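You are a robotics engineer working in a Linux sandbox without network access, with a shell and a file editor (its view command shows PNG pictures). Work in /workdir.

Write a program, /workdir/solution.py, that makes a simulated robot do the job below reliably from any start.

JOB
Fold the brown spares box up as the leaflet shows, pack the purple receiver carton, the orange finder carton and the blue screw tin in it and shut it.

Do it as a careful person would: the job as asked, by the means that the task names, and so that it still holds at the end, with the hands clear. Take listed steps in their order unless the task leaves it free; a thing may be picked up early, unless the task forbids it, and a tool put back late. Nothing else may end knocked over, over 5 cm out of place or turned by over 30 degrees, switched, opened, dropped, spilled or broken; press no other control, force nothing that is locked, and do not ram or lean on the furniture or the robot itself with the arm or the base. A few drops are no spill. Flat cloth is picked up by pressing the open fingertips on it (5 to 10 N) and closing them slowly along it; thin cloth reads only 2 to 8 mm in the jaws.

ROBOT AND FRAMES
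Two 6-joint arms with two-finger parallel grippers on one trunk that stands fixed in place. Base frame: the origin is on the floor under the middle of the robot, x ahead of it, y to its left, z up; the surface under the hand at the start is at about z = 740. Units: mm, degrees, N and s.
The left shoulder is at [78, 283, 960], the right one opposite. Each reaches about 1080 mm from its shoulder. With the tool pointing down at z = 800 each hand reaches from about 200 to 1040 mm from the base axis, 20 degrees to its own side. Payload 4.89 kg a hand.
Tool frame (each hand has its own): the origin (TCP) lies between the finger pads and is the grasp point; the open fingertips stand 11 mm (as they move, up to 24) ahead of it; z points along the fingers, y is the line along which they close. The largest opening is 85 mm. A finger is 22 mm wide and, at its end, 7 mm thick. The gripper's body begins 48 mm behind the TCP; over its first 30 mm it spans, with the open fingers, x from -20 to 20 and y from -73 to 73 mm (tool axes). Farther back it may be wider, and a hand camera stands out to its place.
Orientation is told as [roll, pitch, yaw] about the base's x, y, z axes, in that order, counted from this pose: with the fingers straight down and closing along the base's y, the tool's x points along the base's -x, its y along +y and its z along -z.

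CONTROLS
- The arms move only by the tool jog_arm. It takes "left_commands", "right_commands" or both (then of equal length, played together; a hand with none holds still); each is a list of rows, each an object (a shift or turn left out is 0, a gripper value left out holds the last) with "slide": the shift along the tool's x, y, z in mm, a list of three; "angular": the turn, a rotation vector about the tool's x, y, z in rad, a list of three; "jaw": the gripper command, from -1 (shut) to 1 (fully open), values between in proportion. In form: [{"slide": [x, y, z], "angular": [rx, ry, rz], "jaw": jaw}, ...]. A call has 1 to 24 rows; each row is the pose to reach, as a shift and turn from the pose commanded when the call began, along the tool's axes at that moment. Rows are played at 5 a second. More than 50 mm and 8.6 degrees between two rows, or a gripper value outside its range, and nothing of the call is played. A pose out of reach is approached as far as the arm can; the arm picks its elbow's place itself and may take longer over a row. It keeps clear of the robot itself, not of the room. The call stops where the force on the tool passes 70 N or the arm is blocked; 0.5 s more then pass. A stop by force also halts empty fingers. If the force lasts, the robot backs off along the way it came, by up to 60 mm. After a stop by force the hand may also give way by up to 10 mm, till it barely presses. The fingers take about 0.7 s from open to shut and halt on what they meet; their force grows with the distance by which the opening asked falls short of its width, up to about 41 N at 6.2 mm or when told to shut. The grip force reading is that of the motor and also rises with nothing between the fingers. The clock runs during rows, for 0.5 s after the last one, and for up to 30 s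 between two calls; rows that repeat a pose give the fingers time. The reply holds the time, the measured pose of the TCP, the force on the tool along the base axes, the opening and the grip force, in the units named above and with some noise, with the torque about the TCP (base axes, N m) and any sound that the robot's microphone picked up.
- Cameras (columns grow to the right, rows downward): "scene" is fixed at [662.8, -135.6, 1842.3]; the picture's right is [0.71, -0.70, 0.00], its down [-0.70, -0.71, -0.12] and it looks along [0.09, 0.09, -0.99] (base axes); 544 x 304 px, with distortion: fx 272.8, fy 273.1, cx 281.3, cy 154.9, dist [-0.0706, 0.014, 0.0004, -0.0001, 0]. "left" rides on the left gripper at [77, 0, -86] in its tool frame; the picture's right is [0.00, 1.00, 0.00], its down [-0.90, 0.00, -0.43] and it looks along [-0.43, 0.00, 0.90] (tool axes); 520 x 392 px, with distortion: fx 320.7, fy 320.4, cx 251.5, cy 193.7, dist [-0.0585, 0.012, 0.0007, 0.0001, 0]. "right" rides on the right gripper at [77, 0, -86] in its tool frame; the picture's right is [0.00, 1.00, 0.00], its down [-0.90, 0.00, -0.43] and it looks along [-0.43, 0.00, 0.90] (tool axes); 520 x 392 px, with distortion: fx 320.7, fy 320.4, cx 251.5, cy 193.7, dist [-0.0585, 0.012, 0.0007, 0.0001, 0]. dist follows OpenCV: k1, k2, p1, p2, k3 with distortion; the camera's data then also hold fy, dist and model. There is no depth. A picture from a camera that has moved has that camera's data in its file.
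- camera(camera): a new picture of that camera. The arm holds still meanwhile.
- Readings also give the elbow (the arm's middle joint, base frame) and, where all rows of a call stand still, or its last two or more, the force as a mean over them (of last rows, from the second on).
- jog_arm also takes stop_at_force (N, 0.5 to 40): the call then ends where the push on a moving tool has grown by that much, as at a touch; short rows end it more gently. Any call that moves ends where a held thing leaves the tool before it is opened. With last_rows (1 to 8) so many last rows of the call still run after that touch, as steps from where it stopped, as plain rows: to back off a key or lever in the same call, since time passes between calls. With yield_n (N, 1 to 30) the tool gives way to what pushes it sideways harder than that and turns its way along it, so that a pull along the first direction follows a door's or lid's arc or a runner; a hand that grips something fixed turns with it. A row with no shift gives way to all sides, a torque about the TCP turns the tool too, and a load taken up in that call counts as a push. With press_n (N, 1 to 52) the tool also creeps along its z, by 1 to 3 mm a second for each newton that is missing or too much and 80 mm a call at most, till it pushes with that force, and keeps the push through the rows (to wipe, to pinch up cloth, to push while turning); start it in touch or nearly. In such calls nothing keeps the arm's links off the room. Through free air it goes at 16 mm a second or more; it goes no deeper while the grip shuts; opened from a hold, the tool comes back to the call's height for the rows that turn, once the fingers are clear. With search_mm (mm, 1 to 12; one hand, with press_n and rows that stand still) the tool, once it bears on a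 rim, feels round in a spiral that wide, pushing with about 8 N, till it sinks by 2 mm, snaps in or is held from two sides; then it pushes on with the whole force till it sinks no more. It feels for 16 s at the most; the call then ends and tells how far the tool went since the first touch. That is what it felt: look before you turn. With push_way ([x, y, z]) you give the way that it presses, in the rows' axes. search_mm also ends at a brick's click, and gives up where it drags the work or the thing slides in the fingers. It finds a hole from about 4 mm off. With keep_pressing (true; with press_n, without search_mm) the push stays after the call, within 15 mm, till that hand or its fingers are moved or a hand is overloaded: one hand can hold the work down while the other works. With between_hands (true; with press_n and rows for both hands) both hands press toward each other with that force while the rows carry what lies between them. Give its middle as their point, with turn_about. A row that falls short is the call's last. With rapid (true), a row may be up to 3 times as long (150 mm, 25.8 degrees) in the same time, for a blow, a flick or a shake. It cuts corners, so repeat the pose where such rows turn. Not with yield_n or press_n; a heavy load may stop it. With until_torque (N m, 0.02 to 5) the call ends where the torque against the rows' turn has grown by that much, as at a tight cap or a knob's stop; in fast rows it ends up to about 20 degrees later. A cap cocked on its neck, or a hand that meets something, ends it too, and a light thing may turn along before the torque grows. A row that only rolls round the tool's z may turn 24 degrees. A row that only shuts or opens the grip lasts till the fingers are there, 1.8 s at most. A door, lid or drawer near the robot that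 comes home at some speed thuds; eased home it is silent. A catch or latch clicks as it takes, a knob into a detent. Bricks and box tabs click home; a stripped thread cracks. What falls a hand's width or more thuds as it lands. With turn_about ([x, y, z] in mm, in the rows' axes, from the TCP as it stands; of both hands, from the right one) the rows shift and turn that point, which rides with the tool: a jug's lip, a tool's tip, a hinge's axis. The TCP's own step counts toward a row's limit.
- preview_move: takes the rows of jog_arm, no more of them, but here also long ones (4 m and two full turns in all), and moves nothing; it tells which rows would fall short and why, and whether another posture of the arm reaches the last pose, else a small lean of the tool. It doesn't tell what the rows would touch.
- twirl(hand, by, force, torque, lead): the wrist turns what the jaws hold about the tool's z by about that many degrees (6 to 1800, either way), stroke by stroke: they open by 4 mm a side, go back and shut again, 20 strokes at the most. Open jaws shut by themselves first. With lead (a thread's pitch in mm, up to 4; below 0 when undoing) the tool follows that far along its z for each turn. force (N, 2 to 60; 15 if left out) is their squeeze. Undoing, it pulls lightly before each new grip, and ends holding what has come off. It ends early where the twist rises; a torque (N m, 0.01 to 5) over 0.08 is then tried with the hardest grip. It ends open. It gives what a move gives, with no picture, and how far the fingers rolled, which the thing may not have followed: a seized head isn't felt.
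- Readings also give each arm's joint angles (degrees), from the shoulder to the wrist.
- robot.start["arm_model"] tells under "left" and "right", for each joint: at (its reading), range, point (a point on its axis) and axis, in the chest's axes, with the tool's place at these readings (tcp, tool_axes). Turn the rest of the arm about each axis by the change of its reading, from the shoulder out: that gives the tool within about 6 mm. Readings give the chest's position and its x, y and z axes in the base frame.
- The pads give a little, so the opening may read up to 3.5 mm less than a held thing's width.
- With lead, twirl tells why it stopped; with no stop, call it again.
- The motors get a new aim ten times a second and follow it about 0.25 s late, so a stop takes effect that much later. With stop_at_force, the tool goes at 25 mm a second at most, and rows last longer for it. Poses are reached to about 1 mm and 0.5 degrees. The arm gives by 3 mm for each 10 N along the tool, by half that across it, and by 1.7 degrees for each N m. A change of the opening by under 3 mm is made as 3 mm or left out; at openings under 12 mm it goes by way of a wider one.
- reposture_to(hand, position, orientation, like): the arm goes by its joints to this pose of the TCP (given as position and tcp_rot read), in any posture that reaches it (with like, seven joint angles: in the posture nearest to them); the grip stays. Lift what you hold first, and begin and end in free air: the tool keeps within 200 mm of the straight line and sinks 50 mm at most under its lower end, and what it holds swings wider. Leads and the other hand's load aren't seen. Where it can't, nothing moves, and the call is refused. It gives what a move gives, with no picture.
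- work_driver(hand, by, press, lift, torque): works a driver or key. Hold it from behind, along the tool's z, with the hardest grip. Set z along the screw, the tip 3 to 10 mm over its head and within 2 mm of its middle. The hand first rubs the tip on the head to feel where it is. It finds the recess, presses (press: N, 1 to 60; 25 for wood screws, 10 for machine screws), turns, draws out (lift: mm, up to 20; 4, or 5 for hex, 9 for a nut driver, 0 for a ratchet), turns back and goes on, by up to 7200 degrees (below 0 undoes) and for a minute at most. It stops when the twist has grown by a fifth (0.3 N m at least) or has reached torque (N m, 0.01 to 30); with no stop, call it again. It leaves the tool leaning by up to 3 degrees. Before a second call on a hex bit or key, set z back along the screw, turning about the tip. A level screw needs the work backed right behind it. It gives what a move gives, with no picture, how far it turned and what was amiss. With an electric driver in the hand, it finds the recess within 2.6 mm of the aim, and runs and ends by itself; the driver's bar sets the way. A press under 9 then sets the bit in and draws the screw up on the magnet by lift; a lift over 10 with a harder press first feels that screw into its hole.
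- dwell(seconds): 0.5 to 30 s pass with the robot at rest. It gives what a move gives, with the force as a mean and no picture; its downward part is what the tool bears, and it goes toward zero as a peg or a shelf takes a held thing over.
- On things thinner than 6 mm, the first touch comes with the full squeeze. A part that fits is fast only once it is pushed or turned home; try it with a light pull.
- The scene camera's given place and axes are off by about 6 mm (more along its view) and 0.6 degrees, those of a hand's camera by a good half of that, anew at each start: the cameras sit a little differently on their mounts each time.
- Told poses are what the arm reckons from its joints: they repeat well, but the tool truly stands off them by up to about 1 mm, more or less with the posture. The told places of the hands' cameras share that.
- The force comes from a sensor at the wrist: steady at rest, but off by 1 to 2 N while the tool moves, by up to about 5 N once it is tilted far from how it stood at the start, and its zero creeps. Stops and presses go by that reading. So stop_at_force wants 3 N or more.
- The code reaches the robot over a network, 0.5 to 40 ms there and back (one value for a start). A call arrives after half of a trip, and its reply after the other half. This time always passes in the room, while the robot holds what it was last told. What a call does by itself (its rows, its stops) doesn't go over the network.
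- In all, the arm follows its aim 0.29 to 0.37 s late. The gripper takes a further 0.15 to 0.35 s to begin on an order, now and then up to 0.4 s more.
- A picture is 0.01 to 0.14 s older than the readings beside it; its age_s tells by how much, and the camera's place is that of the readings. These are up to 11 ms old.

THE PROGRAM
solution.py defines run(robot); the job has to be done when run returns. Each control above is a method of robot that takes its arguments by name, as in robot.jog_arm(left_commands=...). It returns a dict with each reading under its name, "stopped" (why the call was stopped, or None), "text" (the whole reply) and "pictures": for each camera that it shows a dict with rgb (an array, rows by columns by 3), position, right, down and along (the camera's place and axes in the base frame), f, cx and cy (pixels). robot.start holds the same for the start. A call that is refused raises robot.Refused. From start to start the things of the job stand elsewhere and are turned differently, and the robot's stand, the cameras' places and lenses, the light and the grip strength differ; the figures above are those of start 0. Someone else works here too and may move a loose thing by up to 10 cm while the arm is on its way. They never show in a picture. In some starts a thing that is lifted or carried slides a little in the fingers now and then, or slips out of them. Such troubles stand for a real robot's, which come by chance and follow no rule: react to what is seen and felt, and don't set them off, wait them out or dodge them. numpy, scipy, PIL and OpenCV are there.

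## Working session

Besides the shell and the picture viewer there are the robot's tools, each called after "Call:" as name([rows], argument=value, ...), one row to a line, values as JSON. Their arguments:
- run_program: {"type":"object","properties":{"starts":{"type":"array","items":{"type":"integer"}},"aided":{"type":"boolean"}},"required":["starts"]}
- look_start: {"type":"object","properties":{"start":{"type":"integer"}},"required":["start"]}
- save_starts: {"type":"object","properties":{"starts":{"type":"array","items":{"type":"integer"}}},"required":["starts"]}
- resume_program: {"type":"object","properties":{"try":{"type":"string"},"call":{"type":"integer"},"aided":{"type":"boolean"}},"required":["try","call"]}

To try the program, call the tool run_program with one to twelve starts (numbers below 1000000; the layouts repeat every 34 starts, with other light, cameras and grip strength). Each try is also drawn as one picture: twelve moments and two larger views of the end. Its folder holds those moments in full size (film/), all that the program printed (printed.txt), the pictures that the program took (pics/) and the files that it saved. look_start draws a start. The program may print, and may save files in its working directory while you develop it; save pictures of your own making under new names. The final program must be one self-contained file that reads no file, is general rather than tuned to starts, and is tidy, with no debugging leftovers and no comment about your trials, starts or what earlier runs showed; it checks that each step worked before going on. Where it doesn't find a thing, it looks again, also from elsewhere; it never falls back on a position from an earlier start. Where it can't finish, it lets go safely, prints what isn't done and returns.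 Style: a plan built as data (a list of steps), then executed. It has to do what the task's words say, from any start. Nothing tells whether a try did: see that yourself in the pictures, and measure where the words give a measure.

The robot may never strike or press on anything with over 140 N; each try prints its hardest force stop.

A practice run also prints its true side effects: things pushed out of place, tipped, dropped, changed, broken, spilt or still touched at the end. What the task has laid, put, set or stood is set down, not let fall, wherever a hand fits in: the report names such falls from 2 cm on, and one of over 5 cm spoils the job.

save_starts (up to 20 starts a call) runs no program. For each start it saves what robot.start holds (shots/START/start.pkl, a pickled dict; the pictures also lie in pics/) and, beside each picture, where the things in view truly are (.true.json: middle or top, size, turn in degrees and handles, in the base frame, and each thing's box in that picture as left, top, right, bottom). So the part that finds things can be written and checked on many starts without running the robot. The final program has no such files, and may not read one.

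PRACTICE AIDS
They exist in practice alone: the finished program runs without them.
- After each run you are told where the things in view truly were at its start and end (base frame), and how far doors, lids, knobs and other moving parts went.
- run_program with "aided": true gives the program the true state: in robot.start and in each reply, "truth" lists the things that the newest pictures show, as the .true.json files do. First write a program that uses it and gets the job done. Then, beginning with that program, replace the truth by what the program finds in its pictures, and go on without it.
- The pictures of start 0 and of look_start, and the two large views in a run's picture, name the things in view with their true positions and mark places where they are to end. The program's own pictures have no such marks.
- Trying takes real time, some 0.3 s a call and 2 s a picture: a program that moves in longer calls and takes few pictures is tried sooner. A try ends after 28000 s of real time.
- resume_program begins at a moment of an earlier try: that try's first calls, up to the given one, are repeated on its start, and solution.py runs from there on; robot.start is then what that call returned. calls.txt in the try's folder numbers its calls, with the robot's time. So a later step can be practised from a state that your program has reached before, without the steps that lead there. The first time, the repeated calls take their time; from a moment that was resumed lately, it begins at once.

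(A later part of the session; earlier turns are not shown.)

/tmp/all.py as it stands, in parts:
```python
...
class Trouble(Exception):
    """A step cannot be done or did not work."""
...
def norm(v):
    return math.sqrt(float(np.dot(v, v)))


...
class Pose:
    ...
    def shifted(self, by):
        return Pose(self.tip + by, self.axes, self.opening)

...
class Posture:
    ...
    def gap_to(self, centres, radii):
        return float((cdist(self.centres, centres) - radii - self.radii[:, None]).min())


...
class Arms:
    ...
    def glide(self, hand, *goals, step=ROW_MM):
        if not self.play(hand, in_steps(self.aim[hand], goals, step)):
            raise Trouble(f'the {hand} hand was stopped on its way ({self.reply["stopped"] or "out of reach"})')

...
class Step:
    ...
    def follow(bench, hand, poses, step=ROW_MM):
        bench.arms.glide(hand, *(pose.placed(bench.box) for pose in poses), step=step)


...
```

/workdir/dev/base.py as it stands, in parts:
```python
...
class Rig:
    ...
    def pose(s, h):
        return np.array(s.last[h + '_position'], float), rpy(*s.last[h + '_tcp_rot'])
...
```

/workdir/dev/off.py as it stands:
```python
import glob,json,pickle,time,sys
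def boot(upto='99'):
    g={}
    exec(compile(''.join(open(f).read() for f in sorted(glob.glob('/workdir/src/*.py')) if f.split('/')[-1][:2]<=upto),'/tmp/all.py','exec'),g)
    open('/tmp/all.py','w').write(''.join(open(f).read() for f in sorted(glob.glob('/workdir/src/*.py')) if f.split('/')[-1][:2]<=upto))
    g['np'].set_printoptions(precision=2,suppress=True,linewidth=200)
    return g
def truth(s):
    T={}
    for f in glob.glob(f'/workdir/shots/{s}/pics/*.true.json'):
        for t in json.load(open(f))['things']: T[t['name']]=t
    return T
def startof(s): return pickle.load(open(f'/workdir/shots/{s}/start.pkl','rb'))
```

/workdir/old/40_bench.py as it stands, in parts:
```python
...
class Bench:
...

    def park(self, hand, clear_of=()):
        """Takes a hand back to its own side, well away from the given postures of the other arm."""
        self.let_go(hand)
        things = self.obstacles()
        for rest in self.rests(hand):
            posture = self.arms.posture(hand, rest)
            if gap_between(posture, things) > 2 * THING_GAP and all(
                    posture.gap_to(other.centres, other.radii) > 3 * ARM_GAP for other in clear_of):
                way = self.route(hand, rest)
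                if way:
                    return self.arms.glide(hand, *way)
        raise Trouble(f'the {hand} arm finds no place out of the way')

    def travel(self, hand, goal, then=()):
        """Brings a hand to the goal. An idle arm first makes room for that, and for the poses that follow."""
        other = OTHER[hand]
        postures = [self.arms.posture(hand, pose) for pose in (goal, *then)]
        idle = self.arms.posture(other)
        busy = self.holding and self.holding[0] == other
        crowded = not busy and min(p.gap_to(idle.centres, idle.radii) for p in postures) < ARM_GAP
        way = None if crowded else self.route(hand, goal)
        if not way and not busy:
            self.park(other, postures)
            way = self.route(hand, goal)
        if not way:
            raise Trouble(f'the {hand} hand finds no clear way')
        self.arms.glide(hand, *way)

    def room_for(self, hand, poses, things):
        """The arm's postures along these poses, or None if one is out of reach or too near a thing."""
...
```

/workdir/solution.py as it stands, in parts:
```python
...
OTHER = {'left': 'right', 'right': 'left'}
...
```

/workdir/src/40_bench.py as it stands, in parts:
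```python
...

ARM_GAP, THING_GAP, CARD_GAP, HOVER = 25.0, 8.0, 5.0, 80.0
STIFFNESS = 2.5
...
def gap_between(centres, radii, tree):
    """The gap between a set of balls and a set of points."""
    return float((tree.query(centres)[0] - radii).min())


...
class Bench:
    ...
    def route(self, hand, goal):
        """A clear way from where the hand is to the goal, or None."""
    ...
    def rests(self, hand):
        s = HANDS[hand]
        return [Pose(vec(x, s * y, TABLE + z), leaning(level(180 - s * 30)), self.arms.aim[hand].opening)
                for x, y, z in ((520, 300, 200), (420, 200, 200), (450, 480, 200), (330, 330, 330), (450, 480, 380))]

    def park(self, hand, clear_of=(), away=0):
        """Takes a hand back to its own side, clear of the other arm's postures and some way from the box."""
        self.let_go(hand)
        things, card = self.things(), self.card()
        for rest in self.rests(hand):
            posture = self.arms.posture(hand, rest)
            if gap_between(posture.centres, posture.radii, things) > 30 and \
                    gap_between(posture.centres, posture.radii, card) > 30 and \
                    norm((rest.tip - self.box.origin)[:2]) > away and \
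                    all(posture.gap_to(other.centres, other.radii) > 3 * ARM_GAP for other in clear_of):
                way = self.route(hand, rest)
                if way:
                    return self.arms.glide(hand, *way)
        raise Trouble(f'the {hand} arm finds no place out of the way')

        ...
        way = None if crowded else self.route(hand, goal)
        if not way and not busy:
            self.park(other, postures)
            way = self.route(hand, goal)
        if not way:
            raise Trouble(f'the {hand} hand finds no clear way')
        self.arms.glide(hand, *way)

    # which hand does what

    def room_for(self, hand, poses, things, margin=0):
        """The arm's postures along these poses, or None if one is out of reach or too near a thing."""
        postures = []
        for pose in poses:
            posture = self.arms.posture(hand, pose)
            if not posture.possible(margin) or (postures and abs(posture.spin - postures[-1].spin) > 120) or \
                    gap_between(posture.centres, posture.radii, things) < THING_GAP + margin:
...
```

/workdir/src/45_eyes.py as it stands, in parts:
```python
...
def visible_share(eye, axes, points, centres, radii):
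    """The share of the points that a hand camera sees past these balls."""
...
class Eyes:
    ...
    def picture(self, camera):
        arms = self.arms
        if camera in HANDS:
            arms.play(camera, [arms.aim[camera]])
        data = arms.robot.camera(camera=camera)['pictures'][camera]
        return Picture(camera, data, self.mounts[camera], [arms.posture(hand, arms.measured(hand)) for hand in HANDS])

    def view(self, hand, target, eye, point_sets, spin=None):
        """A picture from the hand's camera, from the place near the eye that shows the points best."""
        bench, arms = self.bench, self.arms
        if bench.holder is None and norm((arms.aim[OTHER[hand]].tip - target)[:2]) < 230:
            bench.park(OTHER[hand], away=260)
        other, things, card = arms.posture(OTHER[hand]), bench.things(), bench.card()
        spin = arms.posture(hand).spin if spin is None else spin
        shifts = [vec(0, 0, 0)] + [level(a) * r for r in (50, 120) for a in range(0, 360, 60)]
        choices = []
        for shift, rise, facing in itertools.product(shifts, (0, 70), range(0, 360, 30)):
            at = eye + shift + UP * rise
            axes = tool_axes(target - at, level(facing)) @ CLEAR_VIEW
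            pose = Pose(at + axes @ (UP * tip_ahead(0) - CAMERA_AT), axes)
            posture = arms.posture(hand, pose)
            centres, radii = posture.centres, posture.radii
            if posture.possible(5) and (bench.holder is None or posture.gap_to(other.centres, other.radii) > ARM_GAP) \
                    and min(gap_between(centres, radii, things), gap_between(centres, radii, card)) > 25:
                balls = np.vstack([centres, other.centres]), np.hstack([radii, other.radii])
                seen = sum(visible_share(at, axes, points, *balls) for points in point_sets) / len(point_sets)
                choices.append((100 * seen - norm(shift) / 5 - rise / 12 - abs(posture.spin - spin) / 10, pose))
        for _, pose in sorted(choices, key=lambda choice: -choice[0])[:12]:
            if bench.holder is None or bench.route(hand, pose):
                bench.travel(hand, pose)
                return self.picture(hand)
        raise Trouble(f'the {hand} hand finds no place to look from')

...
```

```bash
cd /workdir; export OMP_NUM_THREADS=1 OPENBLAS_NUM_THREADS=1; python - <<'E'
p='/workdir/src/40_bench.py'; s=open(p).read()
i=s.index("    def park(self"); j=s.index("    # which hand does what")
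s=s[:i]+'''    def park(self, hand, clear_of=()):
        """Takes a hand back to its own side, well clear of these postures of the other arm; tells if it could."""
        things, card = self.things(), self.card()
        for rest in self.rests(hand):
            posture = self.arms.posture(hand, rest)
            if min(gap_between(posture.centres, posture.radii, tree) for tree in (things, card)) > 30 and \\
                    all(posture.gap_to(other.centres, other.radii) > ELBOW_ROOM for other in clear_of):
                way = self.route(hand, rest)
                if way:
                    self.arms.glide(hand, *way)
                    return True
        return False

    def travel(self, hand, goal, then=()):
        """Brings a hand to the goal. An idle arm first makes room for that, and for the poses that follow."""
        other = OTHER[hand]
        postures = [self.arms.posture(hand, pose) for pose in (goal, *then)]
        idle, busy = self.arms.posture(other), self.holder == other
        crowded = not busy and min(p.gap_to(idle.centres, idle.radii) for p in postures) < ELBOW_ROOM
        way = None if crowded else self.route(hand, goal)
        if not way and not busy and not self.park(other, postures):
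            self.park(hand)
            self.park(other, postures)
        way = way or self.route(hand, goal)
        if not way:
            raise Trouble(f'the {hand} hand finds no clear way')
        self.arms.glide(hand, *way)

'''+s[j:]
s=s.replace("ARM_GAP, THING_GAP, CARD_GAP, HOVER = 25.0, 8.0, 5.0, 80.0","ARM_GAP, ELBOW_ROOM, THING_GAP, CARD_GAP, HOVER = 25.0, 90.0, 8.0, 5.0, 80.0")
open(p,'w').write(s)
p='/workdir/src/45_eyes.py'; s=open(p).read()
s=s.replace('''        if bench.holder is None and norm((arms.aim[OTHER[hand]].tip - target)[:2]) < 230:
            bench.park(OTHER[hand], away=260)
''','')
s=s.replace('''                balls = np.vstack([centres, other.centres]), np.hstack([radii, other.radii])
                seen = sum(visible_share(at, axes, points, *balls) for points in point_sets) / len(point_sets)
''','''                if bench.holder:
                    centres, radii = np.vstack([centres, other.centres]), np.hstack([radii, other.radii])
                seen = np.mean([visible_share(at, axes, points, centres, radii) for points in point_sets])
''').replace("bench.travel(hand, pose)\n                return self.picture(hand)","bench.travel(hand, pose, [pose.shifted((target - pose.tip) * 0.6)])\n                return self.picture(hand)")
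open(p,'w').write(s)
E
timeout 500 python dev/mock.py 19v 2>&1 | cut -c1-1500
```

```text
19 (778 56 178) OK sim794 cpu14 pics41 rsL(0, 1)((-55, 40, 3.0), 42, 120, 1) MOVE(0,-180,-15;4s) lsR(0, 1)((35, -40, 3.0), 30, 330, 1) lbeR(0, 180)((35, -40, 3.0), 30, 330, 1) rfeL(0, 0)((-55, 40, 3.0), 15, 180, 1) rbeR(0, 180)((-35, -40, 3.0), 30, 270, 1) MOVE(-30,90,15;1s) lfeL(0, 0)((35, 40, 3.0), 30, 90, 1) fL(0, 1)((0, 35, 3.0), 42, 90, 1) iL(0, 1)((0, 35, 3.0), 42, 90, 1) tR(0, -1)None fR(0, 1)((30, 150, 3.0), 42, 270, 1) lwR(0, -1)((50, 170, 3.0), 42, 300, 1) rwR(0, 1)((-50, 170, 3.0), 42, 270, 1) rR(0, 30, 70, 1, 1)((0, -73, 51), 42, 270, 1) bR(0,)((0, -73, 51), 42, 270, 1) pL(0, 1, -1)None pL(0, 1, -1)None pR(0, 1, 1)None sR(0,)((-30, -73, 51), 42, 270, 1) 
```

```bash
cd /workdir; ls; ls src dev; wc -l src/*.py dev/*.py; cat src/10_geometry.py src/20_motion.py
```

```text
__pycache__
dev
old
pics
runs
shots
showtrue.py
solution.py
src
start0
dev:
aid.py
base.py
e1.py
e10.py
e2.py
e3.py
e4.py
e5.py
e6.py
e7.py
e8.py
e9.py
lib.py
lib2.py
mk.sh
mock.py
mont.py
off.py
vis.py

src:
10_geometry.py
20_motion.py
30_vision.py
40_bench.py
45_eyes.py
60_steps.py
70_plan.py
   280 src/10_geometry.py
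   103 src/20_motion.py
   238 src/30_vision.py
   269 src/40_bench.py
   203 src/45_eyes.py
   552 src/60_steps.py
   120 src/70_plan.py
    32 dev/aid.py
    65 dev/base.py
    19 dev/e1.py
    29 dev/e10.py
     6 dev/e2.py
    20 dev/e3.py
    23 dev/e4.py
    32 dev/e5.py
    21 dev/e6.py
    48 dev/e7.py
    33 dev/e8.py
    40 dev/e9.py
    39 dev/lib.py
    41 dev/lib2.py
    57 dev/mock.py
    11 dev/mont.py
    13 dev/off.py
    12 dev/vis.py
  2306 total
import collections
import contextlib
import functools
import itertools
import math

import cv2
import numpy as np
from scipy.optimize import least_squares
from scipy.spatial import ConvexHull, cKDTree
from scipy.spatial.distance import cdist
from scipy.spatial.transform import Rotation


class Trouble(Exception):
    """A step cannot be done or did not work."""


# ---------------------------------------------------------------- geometry

def vec(*values):
    return np.array(values, float)


EX, EY, UP = np.eye(3)
TABLE = 740.0
FINGERS_DOWN = np.diag([-1.0, 1.0, -1.0])


def sind(angle):
    return math.sin(math.radians(angle))


def cosd(angle):
    return math.cos(math.radians(angle))


def wrap(angle):
    return (angle + 180) % 360 - 180


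def heading(v):
    return math.degrees(math.atan2(v[1], v[0]))


def level(angle):
    """The horizontal unit vector with this heading."""
    return vec(cosd(angle), sind(angle), 0)


def norm(v):
    return math.sqrt(float(np.dot(v, v)))


def unit(v):
    return np.asarray(v, float) / norm(v)


def cross(a, b):
    return vec(a[1] * b[2] - a[2] * b[1], a[2] * b[0] - a[0] * b[2], a[0] * b[1] - a[1] * b[0])


def turn(axis, angle):
    x, y, z = unit(axis)
    k = np.array([[0, -z, y], [z, 0, -x], [-y, x, 0]])
    return np.eye(3) + sind(angle) * k + (1 - cosd(angle)) * k @ k


def tool_axes(z, x):
    """Tool axes with the fingers along z and the camera's side towards x."""
    z = unit(z)
    x = unit(x - z * np.dot(x, z))
    return np.column_stack([x, cross(z, x), z])


def leaning(x, towards=EX, lean=0.0):
    """Fingers down, then the wrist leant by some degrees towards a horizontal direction."""
    return turn(cross(UP, towards), lean) @ tool_axes(-UP, x)


class Frame:
    """A rigid placement: turns local points into the parent's."""

    def __init__(self, axes=np.eye(3), origin=np.zeros(3)):
        self.axes, self.origin = axes, np.asarray(origin, float)

    def __call__(self, points):
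        return np.asarray(points, float) @ self.axes.T + self.origin

    def local(self, points):
        return (np.asarray(points, float) - self.origin) @ self.axes

    def then(self, inner):
        return Frame(self.axes @ inner.axes, self(inner.origin))

    @property
    def yaw(self):
        return heading(self.axes[:, 0])


def place_of(state):
    """The frame of a thing that stands on the table."""
    return Frame(turn(UP, state['yaw']), (state['x'], state['y'], TABLE))


def apart(one, other):
    """About how far the parts of the box have moved between two places."""
    return math.hypot(one['x'] - other['x'], one['y'] - other['y']) + 2.5 * abs(wrap(one['yaw'] - other['yaw']))


# ---------------------------------------------------------------- the box
# Box frame: origin on the table under the middle of the floor panel, y towards the lid.

CARD = 3.0
SIDE_X, WALL_Y, EAR_Y, WING_X = 86.5, 76.5, 73.4, 81.8
WALL_H, SIDE_H = 48.0, 48.5
TOP_Y, INNER_Y, INNER_END = -124.5, -131.5, -177.0
LID_Y, FLAP_Y, FLAP_END, WING_END = 124.7, 267.8, 307.5, 121.8


def both_halves(half):
    return half + [(-x, y) for x, y in reversed(half)]


def make_panels():
    """name: (parent, point on the crease, folding axis, outline in the flat blank)"""
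    panels = {
        'floor': (None, (0, 0), EX, both_halves([(SIDE_X, -WALL_Y), (SIDE_X, WALL_Y)])),
        'front': ('floor', (0, -WALL_Y), -EX, both_halves([(88, TOP_Y), (88, -WALL_Y)])),
        'top': ('front', (0, TOP_Y), -EX, both_halves([(83.5, INNER_Y), (83.5, TOP_Y)])),
        'inner': ('top', (0, INNER_Y), -EX, both_halves(
            [(29.5, INNER_END), (31.5, -180), (63, -180), (65, INNER_END), (81.5, INNER_END), (83.5, INNER_Y)])),
        'back': ('floor', (0, WALL_Y), EX, both_halves([(SIDE_X, WALL_Y), (SIDE_X, LID_Y)])),
        'lid': ('back', (0, LID_Y), EX, both_halves([(WING_X, LID_Y), (WING_X, FLAP_Y)])),
        'flap': ('lid', (0, FLAP_Y), EX, both_halves([(77, FLAP_Y), (65, FLAP_END)])),
    }
    for s, side in ((1, 'right'), (-1, 'left')):
        halves = {
            'side': ('floor', (SIDE_X, 0), -s * EY,
                     [(SIDE_X, -EAR_Y), (135, -EAR_Y), (135, EAR_Y), (SIDE_X, EAR_Y)]),
            'front ear': (side + ' side', (111, -EAR_Y), -EX,
                          [(90, -EAR_Y), (90, -132.5), (123, -132.5), (133, -112), (133, -EAR_Y)]),
            'back ear': (side + ' side', (111, EAR_Y), EX,
                         [(90, EAR_Y), (133, EAR_Y), (133, 109), (123, 128.5), (90, 128.5)]),
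            'wing': ('lid', (WING_X, 196), -s * EY,
                     [(WING_X, 131), (89, 132.5), (98, 138), (107, 148), (115, 161), (WING_END, 176),
                      (WING_END, 246), (WING_X, 261)]),
        }
        for name, (parent, (x, y), axis, outline) in halves.items():
            panels[side + ' ' + name] = (parent, (s * x, y), axis, [(s * u, v) for u, v in outline])
    return panels


PANELS = make_panels()
NAMED_SIDE = {1: 'right', -1: 'left'}


def panel_frames(folds):
    """For each panel, the placement that takes its flat coordinates into the box frame."""
    frames = {}
    for name, (parent, (x, y), axis, _) in PANELS.items():
        crease, axes = vec(x, y, CARD / 2), turn(axis, folds.get(name, 0.0))
        own = Frame(axes, crease - axes @ crease)
        frames[name] = frames[parent].then(own) if parent else own
    return frames


def along_outline(outline, spacing):
    points = []
    for a, b in zip(np.array(outline, float), np.roll(outline, -1, 0)):
        count = max(1, round(norm(b - a) / spacing))
        points += [a + (b - a) * k / count for k in range(count)]
    return np.array(points)


def panel_points(outline, spacing=9):
    polygon = np.float32(outline)
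    low, high = polygon.min(0), polygon.max(0)
    grid = [(x, y) for x in np.arange(low[0], high[0], spacing) for y in np.arange(low[1], high[1], spacing)
            if cv2.pointPolygonTest(polygon, (float(x), float(y)), False) > 0]
    flat = np.vstack([along_outline(outline, spacing / 2), np.reshape(grid, (-1, 2))])
    return np.column_stack([flat, np.full(len(flat), CARD / 2)])


PANEL_POINTS = {name: panel_points(panel[3]) for name, panel in PANELS.items()}


def box_points(folds, names=PANELS):
    frames = panel_frames(folds)
    return np.vstack([frames[name](PANEL_POINTS[name]) for name in names])


# ---------------------------------------------------------------- the arms

HANDS = {'left': 1, 'right': -1}
OTHER = {'left': 'right', 'right': 'left'}
UPPER_ARM, FOREARM, WRIST_OFFSET, WRIST_LINK, TOOL_LENGTH = 425.0, 392.2, 134.0, 100.0, 242.0
FINGER_HALF_WIDTH, FINGER_THICK, SHUT_HALF_THICK, WIDEST = 11.0, 7.0, 5.7, 85.0
CAMERA_AT = vec(77, 0, -86)
LOAD_BALLS = np.array([(x, y, -6) for x in (-21, 0, 21) for y in (-12, 12)])


def tip_ahead(opening):
    """How far the fingertips stand ahead of the TCP."""
    swing = 37.6 - (WIDEST - opening) / 2
    return 11 + 0.9 * (math.sqrt(57.15 ** 2 - swing ** 2) - 43.04)


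class Pose:
    """A hand's pose, given by the point midway between its fingertips."""

    def __init__(self, tip, axes, opening=0.0):
        self.tip, self.axes, self.opening = np.asarray(tip, float), axes, opening

    @property
    def tcp(self):
        return self.tip - self.axes[:, 2] * tip_ahead(self.opening)

    def shifted(self, by):
        return Pose(self.tip + by, self.axes, self.opening)

    def at_height(self, z):
        return self.shifted(UP * (z - self.tip[2]))

    def opened(self, opening):
        return Pose(self.tip, self.axes, opening)

    def flipped(self):
        return Pose(self.tip, self.axes * vec(-1, -1, 1), self.opening)

    def placed(self, frame):
        return Pose(frame(self.tip), frame.axes @ self.axes, self.opening)


@functools.lru_cache(maxsize=None)
def hand_balls(opening):
    """Balls (x, y, z, radius) in the tool frame that cover the hand; the 12 of the pads come first."""
    tip, gap = tip_ahead(opening), opening / 2
    pads = [(x, s * (gap + 3.5), tip - back, 5.5) for s in (1, -1) for x in (-6, 6) for back in (5.5, 18, 31)]
    links = []
    for s in (1, -1):
        knuckle, root = vec(0, s * (gap + 16), tip - 50), vec(0, s * 54, -60 - opening * 0.28)
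        links += [(*(knuckle + (root - knuckle) * k), 14) for k in (0, 0.33, 0.67, 1)]
        links += [(x, s * (gap + 3), tip - 52, 10) for x in (-9, 9)]
    body = [(0, -16, -68, 22), (0, 16, -68, 22), (80, 0, -96, 21), (55, 0, -110, 12), (-48, 0, -100, 23)]
    body += [(0, 0, z, 44) for z in (-112, -145, -180, -220, -260)]
    return np.array(pads + links + body)


class Posture:
    """How an arm stands for a pose: its reserve of reach, its last joint, and balls that cover it."""

    def __init__(self, shoulder, pose):
        s = np.sign(shoulder[1])
        z = pose.axes[:, 2]
        wrist = pose.tcp - TOOL_LENGTH * z
        out = wrist - shoulder
        facing = heading(out) + s * math.degrees(math.asin(min(1, WRIST_OFFSET / norm(out[:2]))))
        ahead, aside = level(facing), level(facing + 90)
        self.link = unit(cross(z, aside))
        bend = wrist - WRIST_LINK * self.link
        end = bend + s * WRIST_OFFSET * aside
        span = norm(end - shoulder)
        self.reserve = min(UPPER_ARM + FOREARM - span, span - 230)
        self.spin = math.degrees(math.atan2(-z @ cross(self.link, -pose.axes[:, 0]), -self.link @ pose.axes[:, 0]))
        cosine = (UPPER_ARM ** 2 + span ** 2 - FOREARM ** 2) / (2 * UPPER_ARM * span)
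        rise = math.atan2(end[2] - shoulder[2], (end - shoulder) @ ahead) + math.acos(min(1, cosine))
        elbow = shoulder + UPPER_ARM * (math.cos(rise) * ahead + math.sin(rise) * UP)
        limbs = ((bend - 20 * self.link, wrist, 4, 44), (end + 22 * s * aside, bend, 5, 44), (end, elbow, 8, 46),
                 (elbow - 138 * s * aside, shoulder - 138 * s * aside, 6, 62))
        hand = hand_balls(round(pose.opening))
        self.centres = np.vstack([hand[:, :3] @ pose.axes.T + pose.tcp]
                                 + [a + np.outer(np.arange(n) / (n - 1), b - a) for a, b, n, _ in limbs])
        self.radii = np.concatenate([hand[:, 3]] + [np.full(n, r) for _, _, n, r in limbs])

    def possible(self, margin=0):
        return self.reserve > 6 + margin and abs(self.spin) < 166 - margin / 2

    def gap_to(self, centres, radii):
        return float((cdist(self.centres, centres) - radii - self.radii[:, None]).min())


# ---------------------------------------------------------------- moving

ROW_MM, ROW_DEGREES, ROWS_A_CALL = 45.0, 8.0, 24


def in_steps(start, goals, step=ROW_MM):
    """Poses along straight lines through the goals, no farther apart than a row may be."""
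    poses = []
    for goal in goals:
        twist = Rotation.from_matrix(start.axes.T @ goal.axes).as_rotvec()
        count = max(1, math.ceil(norm(goal.tip - start.tip) / step), math.ceil(norm(goal.tcp - start.tcp) / ROW_MM),
                    math.ceil(math.degrees(norm(twist)) / ROW_DEGREES))
        for k in np.arange(1, count + 1) / count:
            poses.append(Pose(start.tip + (goal.tip - start.tip) * k,
                              start.axes @ Rotation.from_rotvec(twist * k).as_matrix(),
                              start.opening + (goal.opening - start.opening) * k))
        start = goal
    return poses


class Arms:
    """Plays poses on the robot and keeps the latest readings."""

    def __init__(self, robot):
        self.robot, self.reply = robot, robot.start
        model, chest = robot.start['arm_model'], vec(*robot.start['chest position'])
        self.shoulder = {hand: chest + model[hand]['point'][0] for hand in HANDS}
        self.aim = {hand: self.measured(hand) for hand in HANDS}
        self.laden = {hand: False for hand in HANDS}

    def measured(self, hand):
        axes = Rotation.from_euler('xyz', self.reply[hand + '_tcp_rot'], degrees=True).as_matrix() @ FINGERS_DOWN
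        opening = min(WIDEST, max(0.0, self.reply[hand + '_opening']))
        return Pose(self.reply[hand + '_position'] + axes[:, 2] * tip_ahead(opening), axes, opening)

    def force(self, hand):
        return vec(*self.reply.get(hand + '_mean force', self.reply.get(hand + '_wrist_force')))

    def posture(self, hand, pose=None):
        return Posture(self.shoulder[hand], pose or self.aim[hand])

    def play(self, hand, poses, **options):
        """Plays the poses, one a row. Returns False if the hand was stopped on the way."""
        if min(pose.tip[2] for pose in poses) < TABLE - 25:
            raise Trouble('a planned pose lies under the table top')
        for first in range(0, len(poses), ROWS_A_CALL):
            start, rows = self.aim[hand], []
            for pose in poses[first:first + ROWS_A_CALL]:
                row = {'slide': (start.axes.T @ (pose.tcp - start.tcp)).tolist(),
                       'angular': Rotation.from_matrix(start.axes.T @ pose.axes).as_rotvec().tolist()}
                if not self.laden[hand]:
                    row['jaw'] = min(1.0, 2 * pose.opening / WIDEST - 1)
                rows.append(row)
            self.reply = self.robot.jog_arm(**{hand + '_commands': rows}, **options)
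            self.aim[hand] = pose
            if self.reply['stopped'] or 'out of reach' in self.reply['text']:
                self.resume_from_readings(hand)
                return False
        return True

    def resume_from_readings(self, hand):
        now, opening = self.measured(hand), self.aim[hand].opening
        self.aim[hand] = Pose(now.tcp + now.axes[:, 2] * tip_ahead(opening), now.axes, opening)

    def glide(self, hand, *goals, step=ROW_MM):
        if not self.play(hand, in_steps(self.aim[hand], goals, step)):
            raise Trouble(f'the {hand} hand was stopped on its way ({self.reply["stopped"] or "out of reach"})')

    def touch(self, hand, goal, force=4.0, step=4.0):
        """Moves towards the goal until the hand meets something; tells whether it did."""
        return not self.play(hand, in_steps(self.aim[hand], [goal], step), stop_at_force=force)

    def press(self, hand, force, goals=(), step=ROW_MM, keep=False):
        """Presses straight down, standing still or sliding through the goals."""
        here = self.aim[hand]
        poses = in_steps(here, goals, step) if goals else [here] * 8
        options = {'keep_pressing': True} if keep else {}
        return self.play(hand, poses, press_n=force, push_way=(here.axes.T @ -UP).tolist(), **options)

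    def lift_off(self, hand, by):
        """Ends a press by rising, and takes up the hand's pose anew."""
        self.play(hand, in_steps(self.aim[hand], [self.aim[hand].shifted(UP * by)], 15))
        self.resume_from_readings(hand)

    def wait(self, seconds):
        self.reply = self.robot.dwell(seconds=seconds)

    def swing(self, hand, start, goal):
        """Poses along a straight line that keep the last joint between its start and its goal."""
        spins = [self.posture(hand, pose).spin for pose in (start, goal)]
        tilt = math.degrees(norm(goal.axes[:, 2] - start.axes[:, 2]))
        count = max(1, math.ceil(norm(goal.tip - start.tip) / (ROW_MM - 3)),
                    math.ceil(math.hypot(spins[1] - spins[0], tilt) / (ROW_DEGREES - 1)))
        poses, x = [], start.axes[:, 0]
        for k in np.arange(1, count + 1) / count:
            z = unit(start.axes[:, 2] * (1 - k) + goal.axes[:, 2] * k)
            pose = Pose(start.tip * (1 - k) + goal.tip * k, tool_axes(z, x), start.opening * (1 - k) + goal.opening * k)
            pose.axes = turn(-z, spins[0] * (1 - k) + spins[1] * k - self.posture(hand, pose).spin) @ pose.axes
            poses.append(pose)
            x = pose.axes[:, 0]
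        return poses
```

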